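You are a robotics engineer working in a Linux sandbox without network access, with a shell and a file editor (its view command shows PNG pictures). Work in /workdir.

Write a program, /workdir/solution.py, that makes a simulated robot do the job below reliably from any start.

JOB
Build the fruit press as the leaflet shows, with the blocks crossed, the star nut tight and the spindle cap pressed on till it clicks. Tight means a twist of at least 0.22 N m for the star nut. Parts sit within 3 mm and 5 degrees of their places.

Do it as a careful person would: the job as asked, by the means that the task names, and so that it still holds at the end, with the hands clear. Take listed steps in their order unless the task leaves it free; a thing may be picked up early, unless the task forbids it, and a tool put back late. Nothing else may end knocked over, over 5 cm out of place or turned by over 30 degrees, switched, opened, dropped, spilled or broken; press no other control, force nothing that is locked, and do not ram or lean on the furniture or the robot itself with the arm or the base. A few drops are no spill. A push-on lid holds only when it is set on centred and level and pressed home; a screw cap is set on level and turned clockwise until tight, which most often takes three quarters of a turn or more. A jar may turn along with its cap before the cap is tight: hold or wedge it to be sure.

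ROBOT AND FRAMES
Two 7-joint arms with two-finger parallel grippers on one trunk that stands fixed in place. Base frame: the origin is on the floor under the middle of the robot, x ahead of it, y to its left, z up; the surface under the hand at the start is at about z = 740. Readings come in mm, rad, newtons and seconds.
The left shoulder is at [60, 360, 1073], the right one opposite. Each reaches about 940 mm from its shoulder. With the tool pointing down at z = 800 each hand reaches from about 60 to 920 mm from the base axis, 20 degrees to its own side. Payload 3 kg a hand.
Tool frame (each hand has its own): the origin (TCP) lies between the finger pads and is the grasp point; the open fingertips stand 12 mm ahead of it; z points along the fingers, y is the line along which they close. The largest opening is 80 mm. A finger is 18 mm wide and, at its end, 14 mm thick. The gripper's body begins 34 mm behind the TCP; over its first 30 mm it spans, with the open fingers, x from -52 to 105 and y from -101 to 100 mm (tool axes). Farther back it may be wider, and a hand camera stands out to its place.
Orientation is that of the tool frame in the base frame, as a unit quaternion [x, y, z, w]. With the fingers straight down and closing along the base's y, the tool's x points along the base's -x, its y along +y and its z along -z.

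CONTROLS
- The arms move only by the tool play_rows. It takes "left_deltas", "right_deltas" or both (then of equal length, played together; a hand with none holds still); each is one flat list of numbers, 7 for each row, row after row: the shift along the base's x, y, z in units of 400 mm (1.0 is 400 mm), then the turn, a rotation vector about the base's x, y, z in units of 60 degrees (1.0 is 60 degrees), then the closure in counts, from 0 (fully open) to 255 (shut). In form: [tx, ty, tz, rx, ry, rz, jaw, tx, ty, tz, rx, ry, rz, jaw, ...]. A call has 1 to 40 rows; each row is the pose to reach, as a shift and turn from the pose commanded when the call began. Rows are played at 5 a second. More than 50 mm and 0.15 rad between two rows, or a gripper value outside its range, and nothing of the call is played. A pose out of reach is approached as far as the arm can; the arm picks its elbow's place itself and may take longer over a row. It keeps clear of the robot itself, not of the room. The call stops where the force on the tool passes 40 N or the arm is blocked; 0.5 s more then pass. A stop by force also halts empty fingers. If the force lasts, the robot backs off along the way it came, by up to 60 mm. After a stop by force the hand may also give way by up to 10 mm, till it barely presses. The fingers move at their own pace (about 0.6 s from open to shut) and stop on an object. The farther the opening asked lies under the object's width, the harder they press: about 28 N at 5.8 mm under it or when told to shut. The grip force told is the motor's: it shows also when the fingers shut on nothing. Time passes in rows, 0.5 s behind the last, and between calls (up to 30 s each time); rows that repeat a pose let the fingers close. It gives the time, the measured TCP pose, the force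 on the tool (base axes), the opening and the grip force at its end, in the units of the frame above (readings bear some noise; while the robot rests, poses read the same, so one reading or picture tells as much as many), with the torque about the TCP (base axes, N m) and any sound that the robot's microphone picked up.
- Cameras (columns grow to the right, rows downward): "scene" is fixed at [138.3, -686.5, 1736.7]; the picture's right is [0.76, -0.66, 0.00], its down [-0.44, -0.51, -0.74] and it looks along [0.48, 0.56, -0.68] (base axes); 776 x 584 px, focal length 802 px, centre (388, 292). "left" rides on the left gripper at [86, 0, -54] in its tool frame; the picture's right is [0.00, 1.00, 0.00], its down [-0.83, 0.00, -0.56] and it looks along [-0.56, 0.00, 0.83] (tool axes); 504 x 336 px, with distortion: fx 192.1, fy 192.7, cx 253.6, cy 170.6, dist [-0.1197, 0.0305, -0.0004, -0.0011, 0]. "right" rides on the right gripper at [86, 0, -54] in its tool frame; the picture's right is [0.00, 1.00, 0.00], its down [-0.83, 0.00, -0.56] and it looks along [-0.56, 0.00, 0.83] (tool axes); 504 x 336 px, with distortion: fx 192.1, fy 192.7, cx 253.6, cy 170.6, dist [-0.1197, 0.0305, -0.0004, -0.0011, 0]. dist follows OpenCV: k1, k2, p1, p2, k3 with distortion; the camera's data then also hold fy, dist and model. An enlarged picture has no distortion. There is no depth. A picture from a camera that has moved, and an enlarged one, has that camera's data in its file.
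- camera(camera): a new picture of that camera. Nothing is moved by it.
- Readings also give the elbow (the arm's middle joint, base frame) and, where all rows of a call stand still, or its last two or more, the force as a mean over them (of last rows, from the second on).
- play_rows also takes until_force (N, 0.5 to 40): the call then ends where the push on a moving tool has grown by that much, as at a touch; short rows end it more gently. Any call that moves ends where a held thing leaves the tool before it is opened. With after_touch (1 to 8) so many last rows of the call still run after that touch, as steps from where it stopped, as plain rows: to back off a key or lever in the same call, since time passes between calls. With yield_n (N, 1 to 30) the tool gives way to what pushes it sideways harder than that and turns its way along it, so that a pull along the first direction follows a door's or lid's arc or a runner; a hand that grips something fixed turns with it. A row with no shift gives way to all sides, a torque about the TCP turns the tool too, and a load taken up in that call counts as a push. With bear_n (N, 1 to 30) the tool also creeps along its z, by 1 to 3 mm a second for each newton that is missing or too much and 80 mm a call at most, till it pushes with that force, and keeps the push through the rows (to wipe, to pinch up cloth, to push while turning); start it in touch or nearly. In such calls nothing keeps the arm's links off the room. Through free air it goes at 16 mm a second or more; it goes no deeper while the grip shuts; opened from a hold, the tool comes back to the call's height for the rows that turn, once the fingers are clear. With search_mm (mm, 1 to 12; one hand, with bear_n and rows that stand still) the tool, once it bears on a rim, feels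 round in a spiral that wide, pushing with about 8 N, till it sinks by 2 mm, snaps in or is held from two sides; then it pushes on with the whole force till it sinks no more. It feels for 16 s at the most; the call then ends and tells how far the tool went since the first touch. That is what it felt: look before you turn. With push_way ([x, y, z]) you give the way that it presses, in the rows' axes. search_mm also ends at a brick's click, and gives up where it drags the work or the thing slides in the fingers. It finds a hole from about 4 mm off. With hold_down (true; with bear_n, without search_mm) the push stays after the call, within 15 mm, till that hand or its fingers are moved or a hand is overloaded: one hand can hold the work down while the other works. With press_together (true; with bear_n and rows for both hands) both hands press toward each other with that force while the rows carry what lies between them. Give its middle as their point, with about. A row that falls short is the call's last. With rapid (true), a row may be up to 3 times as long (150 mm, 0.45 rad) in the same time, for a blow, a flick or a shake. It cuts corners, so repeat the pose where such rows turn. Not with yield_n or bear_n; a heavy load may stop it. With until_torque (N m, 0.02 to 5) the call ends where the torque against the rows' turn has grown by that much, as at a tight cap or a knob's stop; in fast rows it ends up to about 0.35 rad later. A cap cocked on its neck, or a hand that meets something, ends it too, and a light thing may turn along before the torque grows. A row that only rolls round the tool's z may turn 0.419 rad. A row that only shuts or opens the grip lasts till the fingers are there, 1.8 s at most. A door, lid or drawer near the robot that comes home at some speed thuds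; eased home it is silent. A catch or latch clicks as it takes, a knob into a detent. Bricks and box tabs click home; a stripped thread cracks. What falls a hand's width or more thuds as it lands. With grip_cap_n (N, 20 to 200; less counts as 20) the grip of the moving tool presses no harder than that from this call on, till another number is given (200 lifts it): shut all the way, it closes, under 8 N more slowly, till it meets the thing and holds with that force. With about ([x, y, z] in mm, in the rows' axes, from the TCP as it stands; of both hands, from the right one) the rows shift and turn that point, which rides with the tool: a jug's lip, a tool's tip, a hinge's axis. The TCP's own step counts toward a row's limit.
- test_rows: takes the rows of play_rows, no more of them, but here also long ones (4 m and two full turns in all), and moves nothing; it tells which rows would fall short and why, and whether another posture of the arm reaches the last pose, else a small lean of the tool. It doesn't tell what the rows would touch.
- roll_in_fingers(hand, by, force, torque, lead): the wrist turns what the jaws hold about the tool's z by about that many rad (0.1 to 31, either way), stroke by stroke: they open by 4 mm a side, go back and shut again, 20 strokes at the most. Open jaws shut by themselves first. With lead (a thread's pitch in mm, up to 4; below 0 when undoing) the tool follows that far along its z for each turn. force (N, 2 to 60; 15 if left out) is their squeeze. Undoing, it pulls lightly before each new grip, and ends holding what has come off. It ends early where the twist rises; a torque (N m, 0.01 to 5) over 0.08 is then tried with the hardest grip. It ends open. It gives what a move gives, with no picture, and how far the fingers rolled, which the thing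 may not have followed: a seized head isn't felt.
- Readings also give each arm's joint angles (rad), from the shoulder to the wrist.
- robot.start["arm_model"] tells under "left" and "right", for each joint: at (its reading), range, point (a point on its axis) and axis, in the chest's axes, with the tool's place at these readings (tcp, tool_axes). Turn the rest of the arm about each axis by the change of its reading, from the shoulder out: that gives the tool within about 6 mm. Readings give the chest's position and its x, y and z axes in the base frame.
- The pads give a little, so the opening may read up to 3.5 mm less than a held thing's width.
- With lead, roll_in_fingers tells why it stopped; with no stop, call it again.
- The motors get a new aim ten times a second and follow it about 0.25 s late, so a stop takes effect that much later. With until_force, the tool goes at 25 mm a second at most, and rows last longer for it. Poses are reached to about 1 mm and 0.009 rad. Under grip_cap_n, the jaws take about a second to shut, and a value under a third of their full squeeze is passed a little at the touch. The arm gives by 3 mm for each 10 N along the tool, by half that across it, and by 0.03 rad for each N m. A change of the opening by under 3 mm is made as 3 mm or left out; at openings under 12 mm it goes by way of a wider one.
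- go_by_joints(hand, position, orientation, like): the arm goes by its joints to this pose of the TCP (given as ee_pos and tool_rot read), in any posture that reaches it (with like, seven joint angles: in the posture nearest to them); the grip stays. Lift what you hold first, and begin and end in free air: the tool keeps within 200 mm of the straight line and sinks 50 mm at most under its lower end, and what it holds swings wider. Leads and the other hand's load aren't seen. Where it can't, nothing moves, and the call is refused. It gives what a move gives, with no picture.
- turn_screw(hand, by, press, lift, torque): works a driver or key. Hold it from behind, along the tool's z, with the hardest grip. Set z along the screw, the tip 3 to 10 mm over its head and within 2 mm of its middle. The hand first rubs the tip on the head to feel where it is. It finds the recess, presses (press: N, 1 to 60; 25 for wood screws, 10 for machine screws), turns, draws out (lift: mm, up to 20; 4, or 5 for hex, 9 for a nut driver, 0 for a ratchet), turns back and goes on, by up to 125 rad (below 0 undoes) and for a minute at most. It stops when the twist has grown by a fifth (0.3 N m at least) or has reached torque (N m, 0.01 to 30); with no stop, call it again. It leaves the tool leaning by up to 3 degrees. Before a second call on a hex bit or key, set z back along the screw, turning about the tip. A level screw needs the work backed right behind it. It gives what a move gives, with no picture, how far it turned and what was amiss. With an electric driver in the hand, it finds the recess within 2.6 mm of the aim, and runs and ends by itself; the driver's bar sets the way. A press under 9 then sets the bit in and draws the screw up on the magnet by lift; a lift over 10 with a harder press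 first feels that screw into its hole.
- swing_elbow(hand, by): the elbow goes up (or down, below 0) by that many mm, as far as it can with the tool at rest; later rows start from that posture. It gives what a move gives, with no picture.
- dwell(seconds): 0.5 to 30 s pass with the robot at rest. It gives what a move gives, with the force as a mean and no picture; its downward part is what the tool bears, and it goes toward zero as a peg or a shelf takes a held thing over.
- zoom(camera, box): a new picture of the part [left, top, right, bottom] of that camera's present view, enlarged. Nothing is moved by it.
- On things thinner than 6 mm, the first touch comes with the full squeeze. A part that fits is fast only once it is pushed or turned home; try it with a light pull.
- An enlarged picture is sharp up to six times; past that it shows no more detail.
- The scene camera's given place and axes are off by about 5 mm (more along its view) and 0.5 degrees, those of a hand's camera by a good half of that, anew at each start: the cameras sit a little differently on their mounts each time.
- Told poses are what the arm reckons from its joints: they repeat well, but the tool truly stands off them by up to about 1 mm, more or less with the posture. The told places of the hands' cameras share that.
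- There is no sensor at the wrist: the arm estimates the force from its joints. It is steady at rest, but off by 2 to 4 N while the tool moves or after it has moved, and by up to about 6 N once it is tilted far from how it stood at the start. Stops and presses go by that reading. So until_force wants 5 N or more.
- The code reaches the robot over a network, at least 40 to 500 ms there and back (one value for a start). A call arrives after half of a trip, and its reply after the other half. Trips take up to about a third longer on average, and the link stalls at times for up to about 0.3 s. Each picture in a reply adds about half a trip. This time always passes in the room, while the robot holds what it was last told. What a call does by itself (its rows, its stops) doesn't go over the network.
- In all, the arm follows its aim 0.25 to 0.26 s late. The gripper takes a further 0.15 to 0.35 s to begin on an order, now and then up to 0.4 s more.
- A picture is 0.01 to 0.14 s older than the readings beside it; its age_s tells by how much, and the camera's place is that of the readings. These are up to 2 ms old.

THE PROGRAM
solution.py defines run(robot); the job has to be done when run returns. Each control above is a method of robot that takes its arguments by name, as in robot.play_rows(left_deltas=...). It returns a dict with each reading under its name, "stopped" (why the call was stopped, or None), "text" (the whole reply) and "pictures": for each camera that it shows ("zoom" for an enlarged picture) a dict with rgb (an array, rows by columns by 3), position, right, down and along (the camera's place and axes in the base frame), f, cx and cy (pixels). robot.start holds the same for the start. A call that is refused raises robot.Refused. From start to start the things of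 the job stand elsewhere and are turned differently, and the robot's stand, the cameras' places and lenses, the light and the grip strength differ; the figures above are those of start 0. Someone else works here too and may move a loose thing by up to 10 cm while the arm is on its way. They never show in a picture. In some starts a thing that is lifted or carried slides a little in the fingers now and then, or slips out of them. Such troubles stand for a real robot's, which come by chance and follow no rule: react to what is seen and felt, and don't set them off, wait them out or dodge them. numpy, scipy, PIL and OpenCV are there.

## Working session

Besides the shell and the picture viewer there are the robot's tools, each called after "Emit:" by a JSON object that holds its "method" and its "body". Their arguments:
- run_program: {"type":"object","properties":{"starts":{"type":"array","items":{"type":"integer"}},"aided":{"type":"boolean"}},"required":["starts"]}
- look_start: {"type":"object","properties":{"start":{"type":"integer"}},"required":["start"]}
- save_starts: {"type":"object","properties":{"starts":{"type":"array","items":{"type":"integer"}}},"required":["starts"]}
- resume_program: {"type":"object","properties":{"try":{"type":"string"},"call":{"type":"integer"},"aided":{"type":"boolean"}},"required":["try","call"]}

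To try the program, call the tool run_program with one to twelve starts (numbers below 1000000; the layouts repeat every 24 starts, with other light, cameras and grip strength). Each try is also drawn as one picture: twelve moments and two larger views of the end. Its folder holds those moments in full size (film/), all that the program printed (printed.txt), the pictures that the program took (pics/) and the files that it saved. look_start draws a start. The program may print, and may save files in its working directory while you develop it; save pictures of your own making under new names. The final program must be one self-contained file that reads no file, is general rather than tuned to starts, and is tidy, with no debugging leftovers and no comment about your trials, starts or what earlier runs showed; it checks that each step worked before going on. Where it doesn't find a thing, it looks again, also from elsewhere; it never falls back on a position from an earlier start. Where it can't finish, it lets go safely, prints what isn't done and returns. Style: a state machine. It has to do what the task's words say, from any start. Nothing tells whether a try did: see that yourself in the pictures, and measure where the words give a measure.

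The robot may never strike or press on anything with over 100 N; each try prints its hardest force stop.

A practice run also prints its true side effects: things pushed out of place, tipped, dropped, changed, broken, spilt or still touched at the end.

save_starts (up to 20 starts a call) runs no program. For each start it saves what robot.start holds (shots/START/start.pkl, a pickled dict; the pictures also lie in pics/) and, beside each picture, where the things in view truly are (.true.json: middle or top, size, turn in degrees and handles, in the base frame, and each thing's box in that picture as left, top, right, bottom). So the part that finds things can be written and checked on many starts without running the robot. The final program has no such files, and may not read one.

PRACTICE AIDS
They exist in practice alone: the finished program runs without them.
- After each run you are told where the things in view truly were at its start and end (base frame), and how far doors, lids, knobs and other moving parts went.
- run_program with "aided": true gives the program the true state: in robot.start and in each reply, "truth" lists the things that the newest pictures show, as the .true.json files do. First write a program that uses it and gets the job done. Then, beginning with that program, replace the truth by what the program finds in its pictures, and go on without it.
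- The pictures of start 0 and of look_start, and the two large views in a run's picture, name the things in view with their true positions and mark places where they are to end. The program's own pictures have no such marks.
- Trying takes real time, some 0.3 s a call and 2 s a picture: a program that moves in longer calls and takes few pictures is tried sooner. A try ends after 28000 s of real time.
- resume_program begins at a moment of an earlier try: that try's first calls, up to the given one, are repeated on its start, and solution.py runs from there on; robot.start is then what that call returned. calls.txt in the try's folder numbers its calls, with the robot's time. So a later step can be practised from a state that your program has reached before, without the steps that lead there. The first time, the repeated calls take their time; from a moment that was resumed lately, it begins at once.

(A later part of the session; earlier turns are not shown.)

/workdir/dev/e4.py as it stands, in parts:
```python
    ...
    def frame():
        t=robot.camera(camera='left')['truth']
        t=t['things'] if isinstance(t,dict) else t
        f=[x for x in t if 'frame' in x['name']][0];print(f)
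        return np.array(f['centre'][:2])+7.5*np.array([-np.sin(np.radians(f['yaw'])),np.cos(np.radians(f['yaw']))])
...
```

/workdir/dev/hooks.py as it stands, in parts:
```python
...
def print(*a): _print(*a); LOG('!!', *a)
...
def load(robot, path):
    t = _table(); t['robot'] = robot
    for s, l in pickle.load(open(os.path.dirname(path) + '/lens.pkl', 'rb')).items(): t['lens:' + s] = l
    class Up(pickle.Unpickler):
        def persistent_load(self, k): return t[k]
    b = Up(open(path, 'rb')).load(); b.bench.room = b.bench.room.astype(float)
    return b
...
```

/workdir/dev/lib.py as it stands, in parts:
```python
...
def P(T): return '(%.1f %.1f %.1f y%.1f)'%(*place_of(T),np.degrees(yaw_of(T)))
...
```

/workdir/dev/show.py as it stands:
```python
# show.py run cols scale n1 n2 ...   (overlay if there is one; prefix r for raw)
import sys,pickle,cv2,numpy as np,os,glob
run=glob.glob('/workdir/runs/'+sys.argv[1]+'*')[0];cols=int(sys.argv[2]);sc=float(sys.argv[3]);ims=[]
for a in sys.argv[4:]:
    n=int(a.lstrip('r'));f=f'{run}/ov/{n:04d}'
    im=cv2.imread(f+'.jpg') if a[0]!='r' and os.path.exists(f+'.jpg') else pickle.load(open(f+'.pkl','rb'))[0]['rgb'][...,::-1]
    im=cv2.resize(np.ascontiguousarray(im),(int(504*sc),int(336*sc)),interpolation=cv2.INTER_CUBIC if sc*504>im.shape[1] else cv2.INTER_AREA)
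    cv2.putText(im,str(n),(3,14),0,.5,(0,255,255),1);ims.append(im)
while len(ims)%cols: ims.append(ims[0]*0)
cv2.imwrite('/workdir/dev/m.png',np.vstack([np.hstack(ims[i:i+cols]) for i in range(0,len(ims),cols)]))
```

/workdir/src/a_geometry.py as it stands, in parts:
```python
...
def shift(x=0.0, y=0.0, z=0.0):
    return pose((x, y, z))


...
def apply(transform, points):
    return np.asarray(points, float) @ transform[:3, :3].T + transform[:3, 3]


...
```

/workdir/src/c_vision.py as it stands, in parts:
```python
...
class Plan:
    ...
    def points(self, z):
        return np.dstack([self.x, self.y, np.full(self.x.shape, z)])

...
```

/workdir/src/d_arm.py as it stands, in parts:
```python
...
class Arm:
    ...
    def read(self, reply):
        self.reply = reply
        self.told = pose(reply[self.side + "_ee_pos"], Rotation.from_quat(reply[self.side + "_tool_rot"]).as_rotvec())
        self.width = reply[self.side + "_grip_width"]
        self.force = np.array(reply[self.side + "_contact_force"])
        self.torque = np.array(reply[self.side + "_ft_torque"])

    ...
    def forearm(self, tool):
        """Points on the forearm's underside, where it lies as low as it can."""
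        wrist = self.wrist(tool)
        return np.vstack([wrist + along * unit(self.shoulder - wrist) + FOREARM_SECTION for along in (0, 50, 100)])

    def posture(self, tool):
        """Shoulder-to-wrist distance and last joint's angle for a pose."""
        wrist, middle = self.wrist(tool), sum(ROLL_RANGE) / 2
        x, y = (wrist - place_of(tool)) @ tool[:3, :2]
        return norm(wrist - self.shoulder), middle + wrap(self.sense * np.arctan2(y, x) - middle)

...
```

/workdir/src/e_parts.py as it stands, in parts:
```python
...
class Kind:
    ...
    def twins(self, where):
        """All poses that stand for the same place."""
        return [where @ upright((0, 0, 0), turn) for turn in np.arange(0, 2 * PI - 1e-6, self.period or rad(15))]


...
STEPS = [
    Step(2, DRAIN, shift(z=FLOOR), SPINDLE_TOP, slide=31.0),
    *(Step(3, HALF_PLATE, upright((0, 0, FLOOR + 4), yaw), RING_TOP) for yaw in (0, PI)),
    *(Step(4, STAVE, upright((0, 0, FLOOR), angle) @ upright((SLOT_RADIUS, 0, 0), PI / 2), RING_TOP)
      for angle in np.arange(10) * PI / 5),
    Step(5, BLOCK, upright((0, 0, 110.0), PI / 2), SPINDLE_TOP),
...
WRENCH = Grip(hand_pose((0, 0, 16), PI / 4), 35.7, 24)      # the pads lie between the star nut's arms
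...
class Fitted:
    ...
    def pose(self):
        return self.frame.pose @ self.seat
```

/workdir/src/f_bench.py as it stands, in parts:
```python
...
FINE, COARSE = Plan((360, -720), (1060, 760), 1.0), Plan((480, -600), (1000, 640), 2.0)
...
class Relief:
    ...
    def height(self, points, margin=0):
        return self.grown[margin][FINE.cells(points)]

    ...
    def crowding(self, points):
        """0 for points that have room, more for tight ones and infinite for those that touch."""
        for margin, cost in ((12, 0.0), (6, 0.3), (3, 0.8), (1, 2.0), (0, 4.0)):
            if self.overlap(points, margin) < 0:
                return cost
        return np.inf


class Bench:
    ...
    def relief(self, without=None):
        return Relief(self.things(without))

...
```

```bash
cd /workdir; export OMP_NUM_THREADS=1 OPENBLAS_NUM_THREADS=1; cat >> dev/lib.py <<'E'
def B(run,call=None,state=''):
    """the builder as it was saved"""
    d=glob.glob(f'/workdir/runs/{run}*')[0]
    f=sorted(glob.glob(d+'/st/%s_%s*.pkl'%('%04d'%call if call is not None else '[0-9]*',state)))[-1]
    t={}
    for n,v in globals().items():
        if isinstance(v,(type,Shape)): t['g:'+n]=v
        if isinstance(v,Kind):
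            t['k:'+n]=v;t['s:'+n]=v.shape
            for i,g in enumerate(v.grips): t['p:%s:%d'%(n,i)]=g
    for i,s in enumerate(STEPS): t['t:%d'%i]=s
    for s in State: t['e:'+s.name]=s
    t['w']=WRENCH;t['robot']=None
    for s,l in pickle.load(open(d+'/st/lens.pkl','rb')).items(): t['lens:'+s]=l
    class Up(pickle.Unpickler):
        def persistent_load(self,k): return t.get(k)
    b=Up(open(f,'rb')).load();b.bench.room=b.bench.room.astype(float)
    return b
E
cat > dev/t.py <<'E'
exec(open('/workdir/dev/lib.py').read())
for run in ('021_start4','021_start1'):
    b=B(run);be=b.bench;print(run,P(be.frame.pose),'goal',P(b.frame_goal))
    step=[s for s in STEPS if s not in be.built][0];rel=be.relief()
    th=[t for t in be.loose if t.kind is step.kind][0]
    for name,where,r in (('seat',be.frame.pose@step.seat,rel),('take',th.pose,be.relief(th))):
      for arm in b.arms.values():
        for tw in step.kind.twins(where):
            g=step.kind.grips[0];tool=tw@g.tool
            print(name,arm.side,P(tool),[np.round(arm.posture(shift(z=l)@tool),2) for l in (0,75)],r.crowding(apply(tw,g.skin)),r.crowding(arm.forearm(tool)))
E
python dev/t.py; grep -h "== PICK" runs/021_start4/log.txt | cut -c1-150
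```

```text
021_start4 (674.1 71.6 740.3 y-152.2) goal (674.2 71.6 742.0 y-151.8)
seat left (722.8 100.7 876.8 y117.8) [array([544.98,   2.15]), array([541.19,   2.22])] 0.8 0.0
seat left (725.6 95.4 876.8 y-62.2) [array([741.04,  -0.7 ]), array([745.51,  -0.75])] 0.8 0.0
seat right (722.8 100.7 876.8 y117.8) [array([745.83,  -1.33]), array([747.36,  -1.38])] 0.8 0.0
seat right (725.6 95.4 876.8 y-62.2) [array([714.59,   1.51]), array([715.16,   1.57])] 0.8 0.0
take left (751.9 489.4 827.0 y-0.0) [array([759.59,  -0.18]), array([760.29,  -0.2 ])] 0.0 0.0
take left (745.9 489.4 827.0 y180.0) [array([521.36,  -3.46]), array([507.1 ,  -3.43])] 0.0 0.0
take right (751.9 489.4 827.0 y-0.0) [array([1101.45,    0.88]), array([1100.6 ,    0.92])] 0.0 0.0
take right (745.9 489.4 827.0 y180.0) [array([940.49,  -2.  ]), array([934.91,  -2.04])] 0.0 0.0
021_start1 (636.2 57.6 741.1 y-106.1) goal (635.3 53.4 742.0 y-103.8)
seat left (632.9 46.0 889.1 y-106.1) [array([590.6 ,  -1.26]), array([597.04,  -1.3 ])] 0.3 0.0
seat left (639.5 69.1 889.1 y73.9) [array([550.13,   1.62]), array([555.24,   1.67])] 0.3 0.0
seat right (632.9 46.0 889.1 y-106.1) [array([553.17,  -3.95]), array([555.07,  -3.91])] 0.3 0.0
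seat right (639.5 69.1 889.1 y73.9) [array([710.45,  -0.63]), array([717.8 ,  -0.66])] 0.3 0.0
take left (635.6 -99.2 762.0 y92.4) [array([614.02,   2.07]), array([601.01,   2.12])] inf 0.0
take left (636.6 -123.2 762.0 y-87.6) [array([736.14,  -0.76]), array([729.99,  -0.78])] 0.0 0.0
take right (635.6 -99.2 762.0 y92.4) [array([592.87,  -1.04]), array([584.14,  -1.08])] inf 0.0
take right (636.6 -123.2 762.0 y-87.6) [array([527.71,   1.68]), array([514.51,   1.73])] 0.0 0.0
== PICK #24 t95 cpu53 frame left grip 1 (732.0 108.3 740.1|0.0 0.0 -91.4) -> (674.2 71.6 742.0|0.0 0.0 -151.8) cost 0.0
== PICK #54 t180 cpu88 drain plate right grip 0 (796.2 -111.6 742.0|0.0 -0.0 0.0) -> (0.0 -0.0 59.5|-0.0 -0.0 165.0) cost 0.8
== PICK #73 t222 cpu90 half plate right grip 0 (730.7 -241.2 742.0|-0.0 -0.0 -84.3) -> (0.0 0.0 63.5|0.0 -0.0 0.0) cost 2.2
== PICK #92 t262 cpu99 half plate right grip 12 (811.9 -232.8 742.0|-0.0 -0.0 -83.9) -> (660.0 -240.0 742.0|0.0 0.0 -150.0) cost 0.5
== PICK #111 t301 cpu107 half plate right grip 0 (658.9 -239.6 743.8|-0.0 0.0 -149.7) -> (0.0 0.0 63.5|0.0 -0.0 180.0) cost 2.2
== PICK #133 t351 cpu115 stave left grip 0 (748.8 289.4 750.0|-0.0 -0.0 -0.0) -> (-17.5 53.9 59.5|-0.0 -0.0 -162.0) cost 0.8
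== PICK #154 t384 cpu117 stave left grip 0 (823.8 289.4 750.0|-0.0 -0.0 -0.0) -> (17.5 -53.9 59.5|-0.0 0.0 -162.0) cost 0.8
== PICK #178 t421 cpu120 stave left grip 0 (748.9 339.4 750.0|-0.0 -0.0 -0.0) -> (45.8 -33.3 59.5|-0.0 0.0 -126.0) cost 0.8
== PICK #198 t454 cpu122 stave left grip 0 (823.9 339.4 750.0|-0.0 -0.0 -0.0) -> (17.5 53.9 59.5|-0.0 0.0 162.0) cost 0.8
== PICK #220 t491 cpu125 stave left grip 0 (823.9 389.4 750.0|-0.0 -0.0 -0.0) -> (-17.5 -53.9 59.5|0.0 0.0 162.0) cost 0.8
== PICK #239 t522 cpu127 stave left grip 0 (748.9 389.4 750.0|-0.0 -0.0 -0.0) -> (45.8 33.3 59.5|0.0 -0.0 126.0) cost 0.9
== PICK #258 t555 cpu129 stave left grip 0 (823.9 439.4 750.0|-0.0 -0.0 -0.0) -> (-45.8 -33.3 59.5|0.0 0.0 126.0) cost 0.9
== PICK #279 t590 cpu131 stave left grip 0 (748.9 439.4 750.0|-0.0 -0.0 -0.0) -> (-45.8 33.3 59.5|0.0 0.0 54.0) cost 1.1
== PICK #303 t632 cpu133 stave left grip 0 (823.9 489.4 750.0|-0.0 -0.0 -0.0) -> (56.7 0.0 59.5|-0.0 -0.0 -90.0) cost 1.6
```

```bash
cd /workdir; export OMP_NUM_THREADS=1 OPENBLAS_NUM_THREADS=1; cat > dev/t.py <<'E'
exec(open('/workdir/dev/lib.py').read())
s=pickle.load(open(glob.glob('/workdir/shots/*/start.pkl')[0],'rb'))
for side in ('left','right'):
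    for k,v in s['arm_model'][side].items(): print(side,k,np.array(v).round(3).tolist())
b=B('021_start4');be=b.bench
im=np.clip(be.room*4,0,255).astype(np.uint8);im=cv2.cvtColor(im,cv2.COLOR_GRAY2BGR)
h=be.relief().height(COARSE.points(0));im[h>741,2]=255
cv2.imwrite('dev/m.png',cv2.resize(im[::-1,::-1],None,fx=2,fy=2))
E
python dev/t.py; grep found runs/021_start4/log.txt
```

```text
left at [0.258, -0.208, 0.104, 2.186, 0.023, 1.161, 0.349]
left range [[-2.862, 2.862], [-1.728, 1.728], [-2.862, 2.862], [0.105, 3.037], [-2.862, 2.862], [-0.576, 3.124], [-3.648, 2.077]]
left point [[60.0, 360.0, 0.0], [60.0, 360.0, 0.0], [-3.0, 376.6, 309.2], [72.5, 347.9, 326.1], [433.7, 214.0, 249.4], [433.7, 214.0, 249.4], [516.5, 183.7, 142.6]]
left axis [[0.0, 0.0, -1.0], [0.255, 0.967, 0.0], [0.199, -0.053, -0.978], [0.352, 0.936, 0.021], [-0.862, 0.315, 0.397], [0.343, 0.939, 0.0], [-0.002, 0.001, 1.0]]
   found [('frame', [734, 108, 742]), ('rack', [786, 389, 750]), ('drain plate', [796, -112, 742]), ('half plate', [731, -241, 742]), ('half plate', [812, -233, 742]), ('block', [691, -116, 742]), ('block', [627, -119, 742]), ('star nut', [656, 554, 742]), ('washer', [889, 187, 742]), ('spindle cap', [837, 239, 742])]Traceback (most recent call last):
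  File "/workdir/dev/t.py", line 4, in <module>
    for k,v in s['arm_model'][side].items(): print(side,k,np.array(v).round(3).tolist())
                                                          ~~~~~~~~~~~~~~~~~^^^
numpy._core._exceptions._UFuncOutputCastingError: Cannot cast ufunc 'multiply' output from dtype('float64') to dtype('bool') with casting rule 'same_kind'
```

View /workdir/dev/m.png

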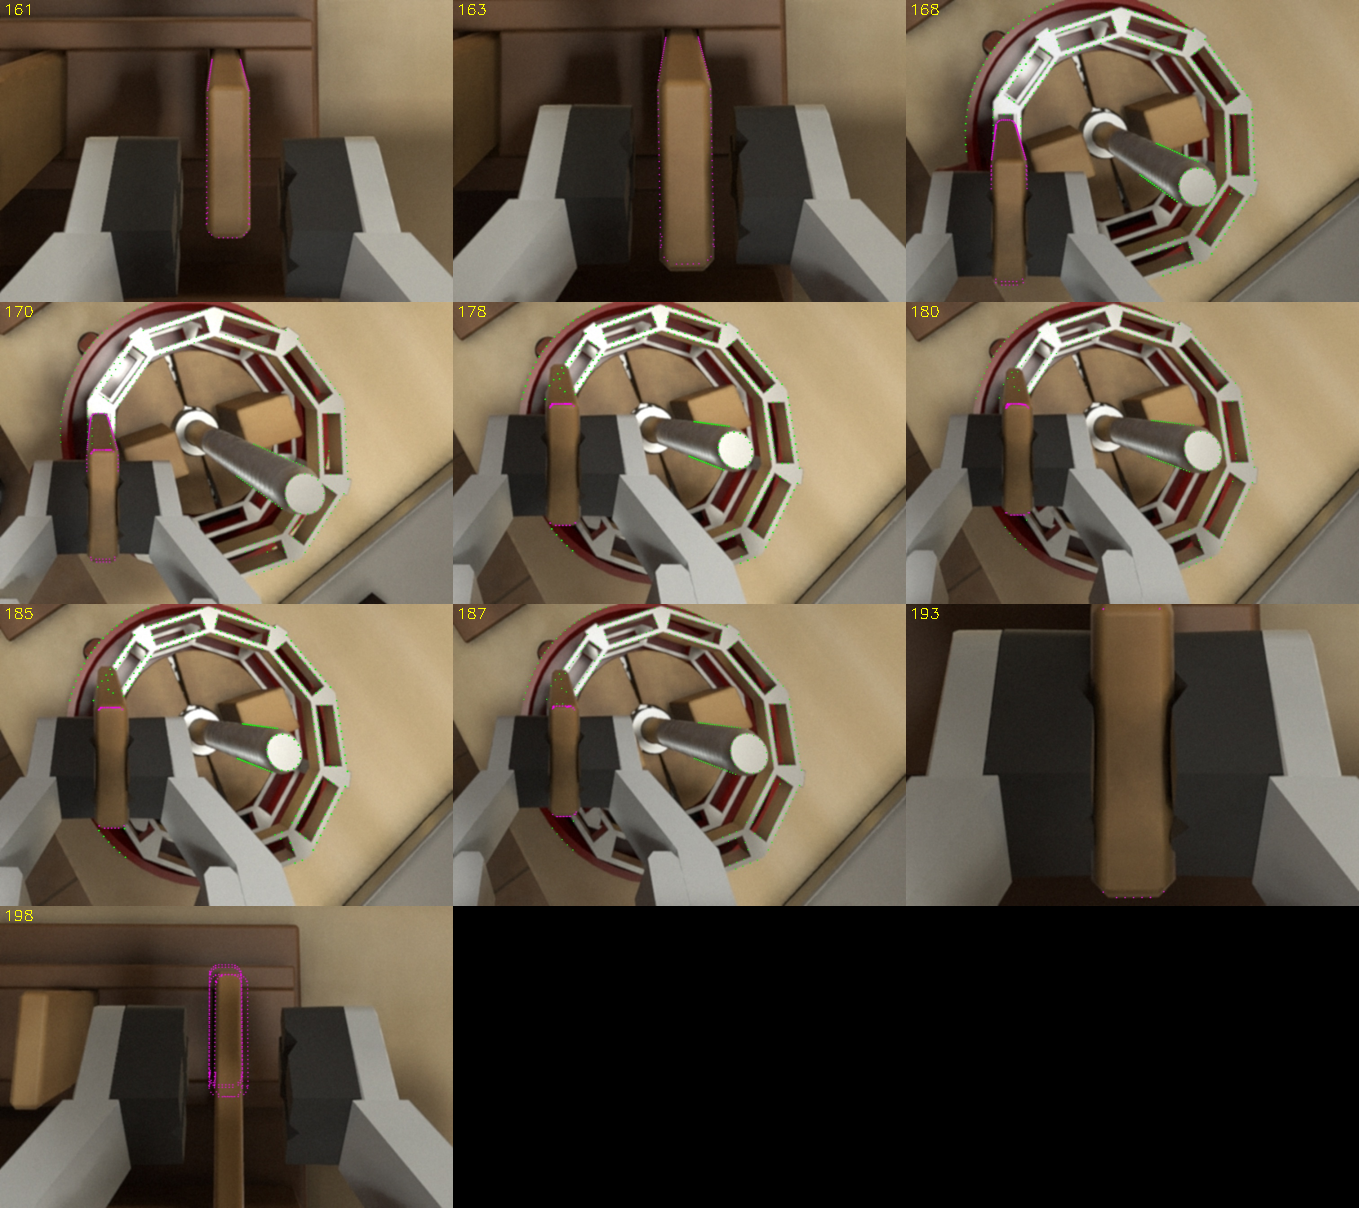

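```bash
cd /workdir; awk '/== PICK #38[0-9]/{p=1} /== VERIFY #401/{exit} p' runs/021_start2/log.txt | cut -c1-150 | grep -v "fit .* frame" | uniq; python dev/show.py 021_start2 3 0.9 $(ls runs/021_start2/ov/ | grep pkl | awk -F. '$1>386 && $1<400{printf "r%d ",$1}') r168 395 397 r170
```

```text
== PICK #380 t772 cpu156 stave left grip 0 (721.0 293.4 750.0|-0.0 -0.0 3.3) -> (17.5 -53.9 59.5|-0.0 -0.0 -162.0) cost 0.8
  #381 t776 l rows 14  -> [718.4, 293.2, 886.6] F[1.2, 0.2, -0.9] T[-0.09, -0.11, -0.3] w15.6 g0 E[ 285  454 1290]  
  #382 swing_elbow {'hand': 'left', 'by': 31.82759156093266} [285.9, 430.9, 1297.0]  ['t: 776.8']
    fit #383 stave 0.99 (718.9 294.7 750.0|0.0 -0.0 3.3)
    fit #383 stave 0.36 (714.4 303.5 750.0|0.0 -0.0 3.5)
    fit #383 stave 0.56 (717.1 302.9 750.0|-0.0 -0.0 4.1)
  #384 t779 l rows 3  -> [717.5, 294.0, 850.7] F[1.0, 2.0, 0.2] T[-0.35, -0.04, -0.4] w15.6 g0 E[ 303  435 1277]  
    fit #385 stave 0.70 (718.7 294.3 750.0|-0.0 -0.0 2.9)
  #386 t780 l rows 2  -> [716.3, 294.3, 850.8] F[1.0, 1.1, 1.1] T[-0.16, 0.0, -0.16] w15.6 g0 E[ 303  436 1278]  
  #387 t782 l rows 7 {'until_force': 8} -> [716.1, 293.6, 827.0] F[1.0, 1.8, 1.6] T[-0.09, 0.24, -0.23] w15.6 g0 E[ 313  439 1263]  
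    fit #388 stave 0.61 (719.5 293.8 750.0|0.0 -0.0 5.8)
  #389 t784 l rows 2  -> [716.8, 293.7, 827.0] F[0.7, 1.6, 1.1] T[-0.21, 0.06, -0.33] w15.6 g0 E[ 313  436 1265]  
  #390 t785 l rows 2  -> [717.6, 292.9, 826.5] F[0.0, 1.1, 0.8] T[-0.09, 0.07, -0.33] w15.6 g0 E[ 314  435 1265]  
  #391 t787 l rows 3  -> [717.7, 293.2, 826.5] F[-0.3, 1.2, 0.1] T[-0.02, 0.03, -0.32] w7.5 g28 E[ 314  435 1265]  
  #392 t788 l rows 5  -> [717.5, 293.1, 852.6] F[-0.6, 0.8, 1.2] T[-0.2, -0.04, -0.28] w7.5 g28 E[ 302  430 1281]  
== INSERT #392 t788 cpu156
  #393 t793 l rows 18  -> [589.3, -27.2, 972.8] F[0.2, 0.7, 1.1] T[-0.06, -0.11, -0.27] w7.5 g28 E[ 301  202 1227]  
  #394 t794 l rows 2  -> [590.2, -27.6, 952.5] F[0.1, 1.1, 2.1] T[-0.13, -0.07, -0.23] w7.5 g28 E[ 304  201 1220]  
    fit #395 stave 0.81 (588.9 -26.4 875.2|0.0 0.8 93.7) d [-0.3 -0.8 -0.4] [ 0.6  0.4 -0.1]
    fit #395 stave 0.89 (588.9 -26.4 872.3|1.8 -1.0 94.1) d [-0.3 -0.8 -3.3] [ 0.4 -1.9  0.4]
  #396 t797 l rows 3  -> [589.4, -26.5, 933.6] F[1.6, 2.7, 1.1] T[-0.2, 0.13, -0.1] w7.5 g28 E[ 307  202 1216]  
    fit #397 stave 0.65 (588.9 -23.3 856.4|0.1 -0.4 93.8) d [ 0.5  0.8 -0.4] [-0.2 -0.4 -0. ]
    fit #397 stave 0.92 (588.3 -25.1 850.2|2.8 -2.0 93.9) d [-0.1 -1.  -6.6] [ 0.4 -3.2  0.1]
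!! SLID (-1.0 0.1 -6.6|0.4 -3.2 0.1)
  #398 t798 l rows 2  -> [588.5, -20.5, 940.5] F[1.0, 1.1, 0.4] T[-0.01, -0.08, -0.32] w7.5 g28 E[ 308  220 1232]  
  #399 t801 l rows 10 {'until_force': 9} -> [588.8, -21.5, 932.6] F[-1.6, -0.1, 2.4] T[0.02, -0.15, -0.28] w7.5 g28 E[ 310  220 1230]  
  #400 t805 l rows 14 {'until_force': 9} -> [588.5, -23.9, 885.3] F[2.1, 0.6, 2.7] T[-0.14, 0.0, -0.1] w7.5 g27 E[ 318  214 1211] row 14 (left hand): 
  #401 t807 l rows 3  -> [588.5, -23.9, 885.3] F[1.5, 1.4, 1.9] T[-0.18, 0.02, -0.08] w15.6 g0 E[ 318  214 1211]  
```

View /workdir/dev/m.png

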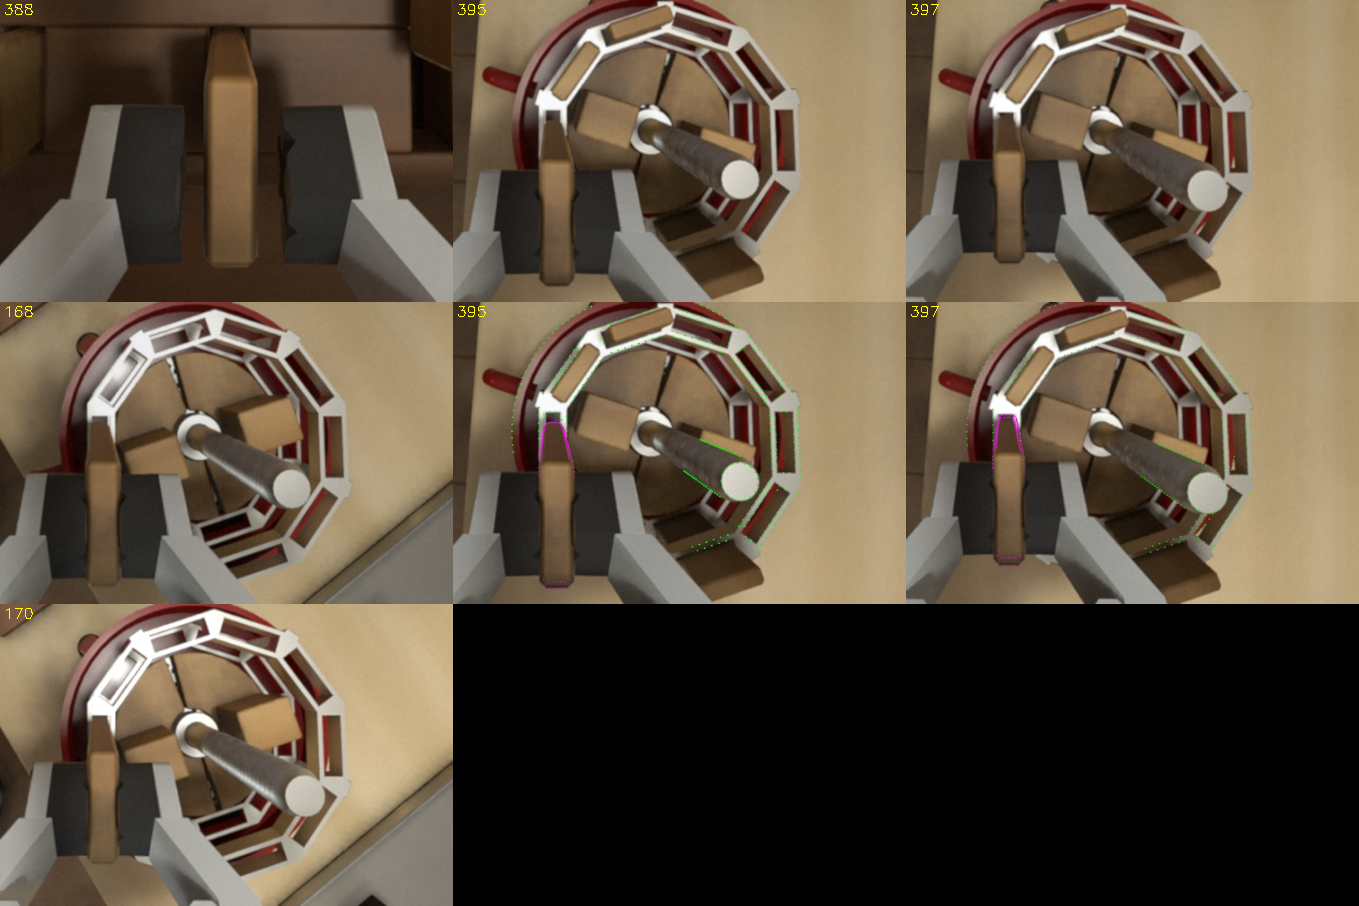

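```bash
cd /workdir; ls; wc -l src/*; ls runs; cat dev/mk.sh; cat dev/s.sh; cat dev/ed.py; cat dev/lib.py
```

```text
__pycache__
dev
pics
runs
shots
solution.py
src
start0
  101 src/a_geometry.py
  275 src/b_shapes.py
  219 src/c_vision.py
  187 src/d_arm.py
  129 src/e_parts.py
  129 src/f_bench.py
  169 src/g_plan.py
  384 src/h_builder.py
 1593 total
002_start0
003_start4
004_start4
005_start3
006_start1
007_start6
008_start6
009_start0
009_start1
009_start10
009_start11
009_start2
009_start3
009_start4
009_start5
009_start6
009_start7
009_start8
009_start9
010_start3
011_start3
012_start0
012_start1
012_start3
012_start9
013_start0
014_start0
015_start0
015_start5
016_start0
016_start5
017_start0
017_start5
018_start5
019_start5
020_start5
021_start0
021_start1
021_start2
021_start4
#!/bin/bash
# mk.sh [final | config-lines-file]
cd /workdir
if [ "$1" = final ]; then cat src/*.py > solution.py; else
python - "$@" <<'PY'
import sys,glob
s=''.join(open(f).read() for f in sorted(glob.glob('src/*.py')))
cfg='\n'.join(open(a).read() if a.endswith('.py') else ("RESUME=%r"%('/workdir/'+a) if a.endswith('.pkl') else a) for a in sys.argv[1:])
open('solution.py','w').write(s+open('dev/hooks.py').read().replace('#CONFIG',cfg))
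PY
fi
python -m py_compile solution.py
#!/bin/bash
# short account of runs
cd /workdir
for d in runs/$1*; do echo "--- $d $(tail -1 $d/printed.txt | cut -c1-100) $(grep -o 'cpu[0-9]*' $d/log.txt | tail -1)"; awk '/^== /{s=$2" "$3} /^!!|EXTRA/{print s, $0}' $d/log.txt | cut -c1-230 | head -${2:-12}; done
def ed(f,*pairs):
    import glob
    p=glob.glob('/workdir/src/'+f+'_*.py')[0];s=open(p).read()
    for a,b in zip(pairs[::2],pairs[1::2]):
        assert s.count(a)==1,(s.count(a),a)
        s=s.replace(a,b)
    open(p,'w').write(s)
def method(f,name,text):
    """replace a def (any indent) by text"""
    import glob,re
    p=glob.glob('/workdir/src/'+f+'_*.py')[0];L=open(p).read().split('\n')
    i=[k for k,l in enumerate(L) if re.match(r'\s*def '+name+r'\(',l)];assert len(i)==1,(name,i);i=i[0]
    ind=len(L[i])-len(L[i].lstrip());j=i+1
    while j<len(L) and (not L[j].strip() or len(L[j])-len(L[j].lstrip())>ind): j+=1
    while not L[j-1].strip(): j-=1
    L[i:j]=text.strip('\n').split('\n') if text.strip() else []
    open(p,'w').write('\n'.join(L))
import pickle,sys,time,glob,os
for _f in sorted(glob.glob('/workdir/src/*.py')): exec(compile(open(_f).read(),_f,'exec'))
np.set_printoptions(suppress=True,linewidth=200,precision=2)
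def P(T): return '(%.1f %.1f %.1f y%.1f)'%(*place_of(T),np.degrees(yaw_of(T)))
def V(run,n): return View(*pickle.load(open(glob.glob(f'/workdir/runs/{run}*/ov/{n:04d}.pkl')[0],'rb')))
def overlay(v,items,sc=2):
    im=cv2.resize(np.ascontiguousarray(v.picture['rgb'][...,::-1]),(504*sc,336*sc),interpolation=cv2.INTER_CUBIC);f=np.array([504*sc/v.image.shape[1],336*sc/v.image.shape[0]])
    for sh,T,scr in items:
        for p in v.pixels(apply(T,v.edges_of(sh,T,scr)[0])): cv2.circle(im,tuple(np.round(((p+.5)*f-.5)*16).astype(int)),14,(255,0,255),-1,cv2.LINE_AA,4)
    return im
def tile(ims,cols):
    ims=list(ims)
    while len(ims)%cols: ims.append(ims[0]*0)
    cv2.imwrite('/workdir/dev/m.png',np.vstack([np.hstack(ims[i:i+cols]) for i in range(0,len(ims),cols)]))
def dims(make,p0,obs,round_=False):
    """fit sizes with the height fixed; obs: (view,pose,screens)"""
    p=np.array(p0,float);poses=[o[1] for o in obs]
    for it in range(4):
        sh=make(*p);J=[];R=[];W=[];n=len(p)
        for i,(v,_,scr) in enumerate(obs):
            T=poses[i]=v.fit(sh,poses[i],shift(*place_of(poses[i])),(3,3,1e-3,1e-5,1e-5,1e-5 if round_ else .05),scr,(4,3,2)).pose
            eye=apply(inv(T),place_of(v.camera));pts,tan=sh.edges(eye);ok=~sh.hides(pts,eye)&v.sees(apply(T,pts),scr)
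            px=v.pixels(apply(T,pts[ok]));ways=v.ways(pts[ok],tan[ok],T);ac=turned(ways,PI/2);off,st=v.nearest_edges(px,ways,3)
            j=np.zeros((len(px),n+2*len(obs)))
            for k in range(n):
                q=make(*(p+1e-3*np.eye(n)[k])).edges(eye)[0]
                if len(q)==len(pts): j[:,k]=((v.pixels(apply(T,q[ok]))-px)*ac).sum(1)/1e-3
            for k in range(2): j[:,n+2*i+k]=((v.pixels(apply(T,pts[ok])+1e-3*np.eye(3)[k])-px)*ac).sum(1)/1e-3
            J.append(j);R.append(off);W.append(np.minimum(st/15,1)/(1+(off/1.2)**2))
        J,R,W=np.vstack(J),np.hstack(R),np.hstack(W)
        p+=np.linalg.solve(J.T@(J*W[:,None])+2*np.eye(J.shape[1]),J.T@(W*R))[:n]
    return p
def B(run,call=None,state=''):
    """the builder as it was saved"""
    d=glob.glob(f'/workdir/runs/{run}*')[0]
    f=sorted(glob.glob(d+'/st/%s_%s*.pkl'%('%04d'%call if call is not None else '[0-9]*',state)))[-1]
    t={}
    for n,v in globals().items():
        if isinstance(v,(type,Shape)): t['g:'+n]=v
        if isinstance(v,Kind):
            t['k:'+n]=v;t['s:'+n]=v.shape
            for i,g in enumerate(v.grips): t['p:%s:%d'%(n,i)]=g
    for i,s in enumerate(STEPS): t['t:%d'%i]=s
    for s in State: t['e:'+s.name]=s
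    t['w']=WRENCH;t['robot']=None
    for s,l in pickle.load(open(d+'/st/lens.pkl','rb')).items(): t['lens:'+s]=l
    class Up(pickle.Unpickler):
        def persistent_load(self,k): return t.get(k)
    b=Up(open(f,'rb')).load();b.bench.room=b.bench.room.astype(float)
    return b
```

```bash
cd /workdir; cat src/a_*.py src/b_*.py
```

```text
"""Builds the fruit press of the leaflet with two arms and their hand cameras.

Lengths are mm, angles rad unless a name says degrees; a pose is a 4 x 4 matrix in the base frame.
"""
from dataclasses import dataclass, field
from enum import Enum, auto

import cv2
import numpy as np
from scipy.optimize import least_squares
from scipy.spatial.transform import Rotation

PI = np.pi
rad = np.radians
norm = np.linalg.norm
inv = np.linalg.inv


# ---------------------------------------------------------------------------------------------
# Poses

def pose(position=(0, 0, 0), rotvec=(0, 0, 0)):
    result = np.eye(4)
    result[:3, :3] = Rotation.from_rotvec(rotvec).as_matrix()
    result[:3, 3] = position
    return result


def shift(x=0.0, y=0.0, z=0.0):
    return pose((x, y, z))


def upright(position, yaw=0.0):
    return pose(position, (0, 0, yaw))


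def hand_pose(position, yaw=0.0, lean=0.0):
    """Fingers down. At yaw 0 the camera is on the robot's side; a lean over 0 raises the camera."""
    return upright(position, yaw) @ pose(rotvec=(0, PI + lean, 0))


def apply(transform, points):
    return np.asarray(points, float) @ transform[:3, :3].T + transform[:3, 3]


def place_of(transform):
    return transform[:3, 3]


def yaw_of(transform):
    """Heading of a pose, taken from its y axis, which stays level when a hand leans."""
    return np.arctan2(-transform[0, 1], transform[1, 1])


def rotvec_of(transform):
    return Rotation.from_matrix(transform[:3, :3]).as_rotvec()


def wrap(angle, period=2 * PI):
    return (angle + period / 2) % period - period / 2


def apart(a, b):
    """Distance and angle between two poses."""
    return norm(place_of(a) - place_of(b)), norm(rotvec_of(inv(a) @ b))


def unit(vector):
    return vector / norm(vector, axis=-1, keepdims=True)


def turned(corners, angle):
    c, s = np.cos(angle), np.sin(angle)
    return np.asarray(corners, float) @ [[c, s], [-s, c]]


def rectangle(x0, x1, y0, y1):
    return np.array([(x0, y0), (x1, y0), (x1, y1), (x0, y1)], float)


def octagon(x, y, cut):
    """A rectangle round the origin with its corners cut off."""
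    quarter = np.array([(x, y - cut), (x - cut, y)])
    return np.vstack([quarter, quarter[::-1] * (-1, 1), -quarter, quarter[::-1] * (1, -1)])


def outward(corners):
    """The normals of a convex polygon's sides."""
    normals = unit(turned(np.roll(corners, -1, axis=0) - corners, PI / 2))
    return normals * np.sign((corners[0] - corners.mean(0)) @ normals[0])


def circle(radius, count, start=0.0, end=2 * PI):
    angles = start + (np.arange(count) + 0.5) / count * (end - start)
    return radius * np.c_[np.cos(angles), np.sin(angles)]


def at_height(corners, z):
    return np.c_[corners, np.full(len(corners), z)]


# ---------------------------------------------------------------------------------------------
# Shapes: each part in its own axes, z up from its foot

class Shape:
    """The edges by which a thing is known in a picture, and the convex pieces that it fills."""

    def __init__(self, gap=3.0):
        self.gap = gap
        self.points, self.tangents = np.empty((0, 3)), np.empty((0, 3))
        self.soft = []          # which points lie on edges so round that they only show in outline
        self.barrels = []       # radius, foot and top of upright cylinders, known by their outline
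        self.pieces = []        # corners, foot and top of prisms
        self.planes = []        # the same as normals and offsets

    def add(self, points, tangents):
        self.points = np.vstack([self.points, points])
        self.tangents = np.vstack([self.tangents, np.broadcast_to(tangents, np.shape(points))])

    def line(self, a, b, gap=None):
        step = np.subtract(b, a)
        count = max(1, round(norm(step) / (gap or self.gap)))
        self.add(a + np.outer(np.arange(1, count + 1) / (count + 1), step), unit(step))

    def path(self, corners, z, closed=False):
        corners = at_height(corners, z)
        for a, b in zip(corners, np.roll(corners, -1, axis=0) if closed else corners[1:]):
            self.line(a, b)

    def arc(self, radius, z, start=0.0, end=2 * PI, centre=(0, 0)):
        ways = circle(1.0, max(2, round(radius * (end - start) / self.gap)), start, end)
        self.add(at_height(centre + radius * ways, z), at_height(turned(ways, PI / 2), 0))

    def fill(self, corners, foot, top, bevel=0.0):
        corners = np.asarray(corners, float)
        normals = outward(corners)
        offsets = (normals * corners).sum(1)
        faces = [(at_height(normals, 0), offsets), ([(0, 0, 1), (0, 0, -1)], [top, -foot])]
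        if bevel:
            faces += [(at_height(normals, way) / np.sqrt(2), (offsets - bevel + way * z) / np.sqrt(2))
                      for way, z in ((1, top), (-1, foot))]
        self.pieces.append((corners, foot, top))
        self.planes.append(tuple(np.concatenate(half) for half in zip(*faces)))

    def fill_ring(self, inner, outer, foot, top, count=16, start=0.0, end=2 * PI):
        step = (end - start) / count
        for angle in start + step * np.arange(count):
            a, b = turned((1, 0), angle), turned((1, 0), angle + step)
            near = inner / np.cos(step / 2)
            self.fill([near * a, outer * a, outer * b, near * b], foot, top)

    def prism(self, corners, foot, top):
        for z in (foot, top):
            self.path(corners, z, closed=True)
        for corner in corners:
            self.line((*corner, foot), (*corner, top))
        self.fill(corners, foot, top)

    def rounded_prism(self, corners, foot, top, bevel):
        first = len(self.points)
        normals = outward(corners)
        mitres = normals + np.roll(normals, 1, axis=0)
        inset = corners - 2 * bevel * mitres / np.square(mitres).sum(1, keepdims=True)
        for z, loop in ((foot, inset), (foot + bevel, corners), (top - bevel, corners), (top, inset)):
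            self.path(loop, z, closed=True)
        for corner in corners:
            self.line((*corner, foot + bevel), (*corner, top - bevel), gap=3.0)
        self.fill(corners, foot, top, bevel)
        self.soft += range(first, len(self.points))

    def tube(self, inner, outer, foot, top):
        for z in (foot, top):
            self.arc(outer, z)
        self.arc(inner, top)
        self.barrels.append((outer, foot, top))
        self.fill_ring(inner, outer, foot, top)

    def edges(self, eye):
        """Points and tangents of the edges and outlines that an eye at this place sees."""
        points, tangents = [self.points], [self.tangents]
        for radius, foot, top in self.barrels:
            heights = np.linspace(foot, top, round((top - foot) / self.gap) + 3)[1:-1]
            if norm(eye[:2]) > 1.5 * radius:
                for sense in (-1, 1):
                    spot = turned(radius * unit(eye[:2]), sense * np.arccos(radius / norm(eye[:2])))
                    points.append(np.c_[np.tile(spot, (len(heights), 1)), heights])
                    tangents.append(np.tile((0.0, 0.0, 1.0), (len(heights), 1)))
        points, tangents = np.vstack(points), np.vstack(tangents)
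        hidden = self.hides(points, eye)
        hidden[self.soft] |= self.hides(points[self.soft], 2 * points[self.soft] - eye)
        return points[~hidden], tangents[~hidden]

    def hides(self, points, eye, margin=-0.25):
        """Which points lie behind or inside this shape, grown by the margin."""
        hidden = np.zeros(len(points), bool)
        for normals, offsets in self.planes:
            room, rate = offsets + margin - points @ normals.T, (eye - points) @ normals.T
            share = room / np.where(abs(rate) < 1e-9, 1e-9, rate)
            enter = np.where(rate < 0, share, 0.0).max(1)
            hidden |= np.maximum(enter, 0.0) < np.minimum(np.where(rate >= 0, share, 1.0).min(1), 1.0)
        return hidden

    def skin(self, gap=6.0):
        """Points all over the pieces."""
        points = []
        for corners, foot, top in self.pieces:
            rim = np.vstack([np.linspace(a, b, int(norm(b - a) / gap) + 1, endpoint=False)
                             for a, b in zip(corners, np.roll(corners, -1, axis=0))])
            points += [at_height(rim, z) for z in np.linspace(foot, top, int((top - foot) / gap) + 2)]
        return np.vstack(points)

    @property
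    def bounds(self):
        """The eight corners of the box round the shape."""
        corners = np.vstack([at_height(corners, z) for corners, *heights in self.pieces for z in heights])
        return np.array(np.meshgrid(*np.c_[corners.min(0), corners.max(0)])).reshape(3, -1).T


FLOOR, RING_TOP, SPINDLE_TOP = 59.5, 113.5, 186.3
LOWER_RING_TOP, SLOT_RADIUS, PAN_RADIUS, FOOT_RADIUS = 69.3, 56.67, 80.75, 85.0
FEET = np.array([turned((FOOT_RADIUS, 0), rad(angle)) for angle in (90, 210, 330)])
SPOUT = np.array([(0, -reach, 55) for reach in (90, 95, 100, 105)])


def frame_shape():
    """The frame; its spout points along -y."""
    shape, slant = Shape(gap=4.0), np.tan(PI / 10)
    inner, near, far, outer, half = 49.83, 52.17, 61.16, 63.45, 14.6
    for angle in np.arange(10) * PI / 5:
        def side(radius):
            return turned([(radius, -radius * slant), (radius, radius * slant)], angle)
        slot = turned(rectangle(near, far, -half, half), angle)
        shape.path(slot, RING_TOP, closed=True)
        shape.path(side(inner), RING_TOP)
        shape.path(side(outer), RING_TOP)
        for foot, top in ((RING_TOP - 10, RING_TOP), (FLOOR, LOWER_RING_TOP)):
            shape.fill([*side(inner), *side(near)[::-1]], foot, top)
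            shape.fill([*side(far), *side(outer)[::-1]], foot, top)
            shape.fill([slot[3], slot[2], *turned(slot[[1, 0]], PI / 5)], foot, top)
    for angle in -PI / 2 + np.arange(5) * 2 * PI / 5:
        shape.fill(turned(rectangle(62, 67.9, -3.9, 3.9), angle), FLOOR, RING_TOP)
    shape.arc(PAN_RADIUS, 75)
    shape.fill(circle(PAN_RADIUS, 20), 50, FLOOR)
    shape.fill(rectangle(-6, 6, -110, -75), 40, 60)
    for foot in FEET:
        shape.fill(foot + circle(11, 8), 0, 20)
    shape.fill(circle(6.9, 12), FLOOR, SPINDLE_TOP - 1.5)
    shape.barrels.append((7.05, SPINDLE_TOP - 40, SPINDLE_TOP - 3))
    shape.gap = 2.0
    shape.arc(5.5, SPINDLE_TOP)
    return shape


def drain_shape():
    shape = Shape(gap=4.0)
    shape.arc(48, 4)
    shape.fill(circle(48, 24), 0, 4)
    shape.gap = 1.5
    shape.arc(12.9, 19)
    shape.arc(7.7, 19)
    shape.barrels.append((12.9, 4, 19))
    shape.fill_ring(7.7, 12.9, 4, 19)
    return shape


def half_plate_shape():
    """The origin is the middle of the notch; the post stands along +y."""
    shape, outer, notch, thick = Shape(), 47.9, 14.4, 11.9
    for z in (0, thick):
        shape.arc(outer, z, 0.04, PI - 0.04)
        shape.arc(notch, z, 0.12, PI - 0.12)
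        for sense in (-1, 1):
            shape.path([(sense * notch, 1.5), (sense * outer, 1.5)], z)
    shape.fill_ring(notch, outer, 0, thick, 12, 0.04, PI - 0.04)
    shape.prism(rectangle(-10.9, 10.9, 16.2, 44.4), thick, 46)
    return shape


def stave_shape():
    shape = Shape(gap=1.0)
    shape.rounded_prism(octagon(14.05, 4.05, 1.5), 0, 80, 1.5)
    return shape


def block_shape():
    shape = Shape()
    shape.prism(rectangle(-43, 43, -15, 15), 0, 18)
    shape.gap = 1.5
    shape.arc(7.8, 18)
    return shape


def washer_shape():
    shape = Shape(gap=1.5)
    shape.tube(7.8, 16.1, 0, 10)
    return shape


def nut_shape():
    shape = Shape(gap=1.5)
    shape.tube(7.4, 14.0, 0, 18)
    for angle in (0, PI / 2):
        shape.rounded_prism(turned(octagon(29.0, 6.5, 2.25), angle), 2.4, 17.4, 2.25)
    return shape


def cap_shape():
    shape = Shape(gap=1.5)
    for z in (0, 14):
        shape.arc(11.1, z)
    shape.barrels.append((11.1, 0, 14))
    shape.fill(circle(11.1, 16), 0, 14)
    shape.fill(circle(6, 8), 14, 17)
    return shape


RACK_SLOTS = [shift(row, 50.0 * place) for row in (-37.5, 37.5) for place in range(-2, 3)]


def rack_shape(loaded=False):
    """The board and its two bars; the origin is under the middle of the ten staves."""
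    shape = Shape(gap=8.0)
    board = rectangle(-204, 79, -129, 129)
    shape.path(board, 0, closed=True)
    shape.pieces.append((board, -10, 0))
    for row in (-37.5, 37.5):
        bar = rectangle(row - 23, row + 23, -126, 126)
        shape.path(bar, 20, closed=True)
        shape.fill(bar, 0, 20)
    shape.gap = 4.0
    for slot in RACK_SLOTS if loaded else ():
        shape.prism(rectangle(-14, 14, -4, 4) + place_of(slot)[:2], 20, 80)
    return shape


def palm_shape():
    """The gripper's body from the side: its x and y are the tool's x and z."""
    shape = Shape()
    flank = np.array([(17, -34), (20, -48), (25, -85), (27, -108)])
    shape.fill([*flank, *(flank[::-1] * (-1, 1))], -101, 101)
    shape.fill(rectangle(-52, -20, -83, -46), -17, 17)
    return shape


def bracket_shape():
    """The hand camera on its bracket and the wrist, in the palm's axes."""
    shape = Shape()
    shape.fill([(75, -62), (96, -50), (110, -70), (90, -84)], -22, 22)
    shape.fill([(25, -93), (82, -70), (88, -84), (25, -108)], -15, 15)
    shape.fill(rectangle(-45, 45, -260, -110), -40, 40)
    return shape


def finger_shape():
    """A finger: its x leads away from the pad's face, its y is the tool's z."""
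    shape = Shape()
    shape.fill([(0, 12), (14.5, 12), (26.5, -23), (26.5, -34), (0, -34)], -9.3, 9.3)
    return shape


FRAME, RACK, LOADED_RACK = frame_shape(), rack_shape(), rack_shape(loaded=True)
PALM, BRACKET, FINGER = palm_shape(), bracket_shape(), finger_shape()
PALM_IN_TOOL = pose(rotvec=(PI / 2, 0, 0))
BODY_SKIN = apply(PALM_IN_TOOL, np.vstack([PALM.skin(), BRACKET.skin(10.0)]))
FINGER_SKIN = FINGER.skin(4.0)


def fingers_at(width):
    finger = shift(y=width / 2) @ pose(rotvec=np.full(3, 2 * PI / 3 / np.sqrt(3)))
    return finger, upright((0, 0, 0), PI) @ finger


def hand_skin(width):
    return np.vstack([BODY_SKIN, *(apply(finger, FINGER_SKIN) for finger in fingers_at(width))])
```

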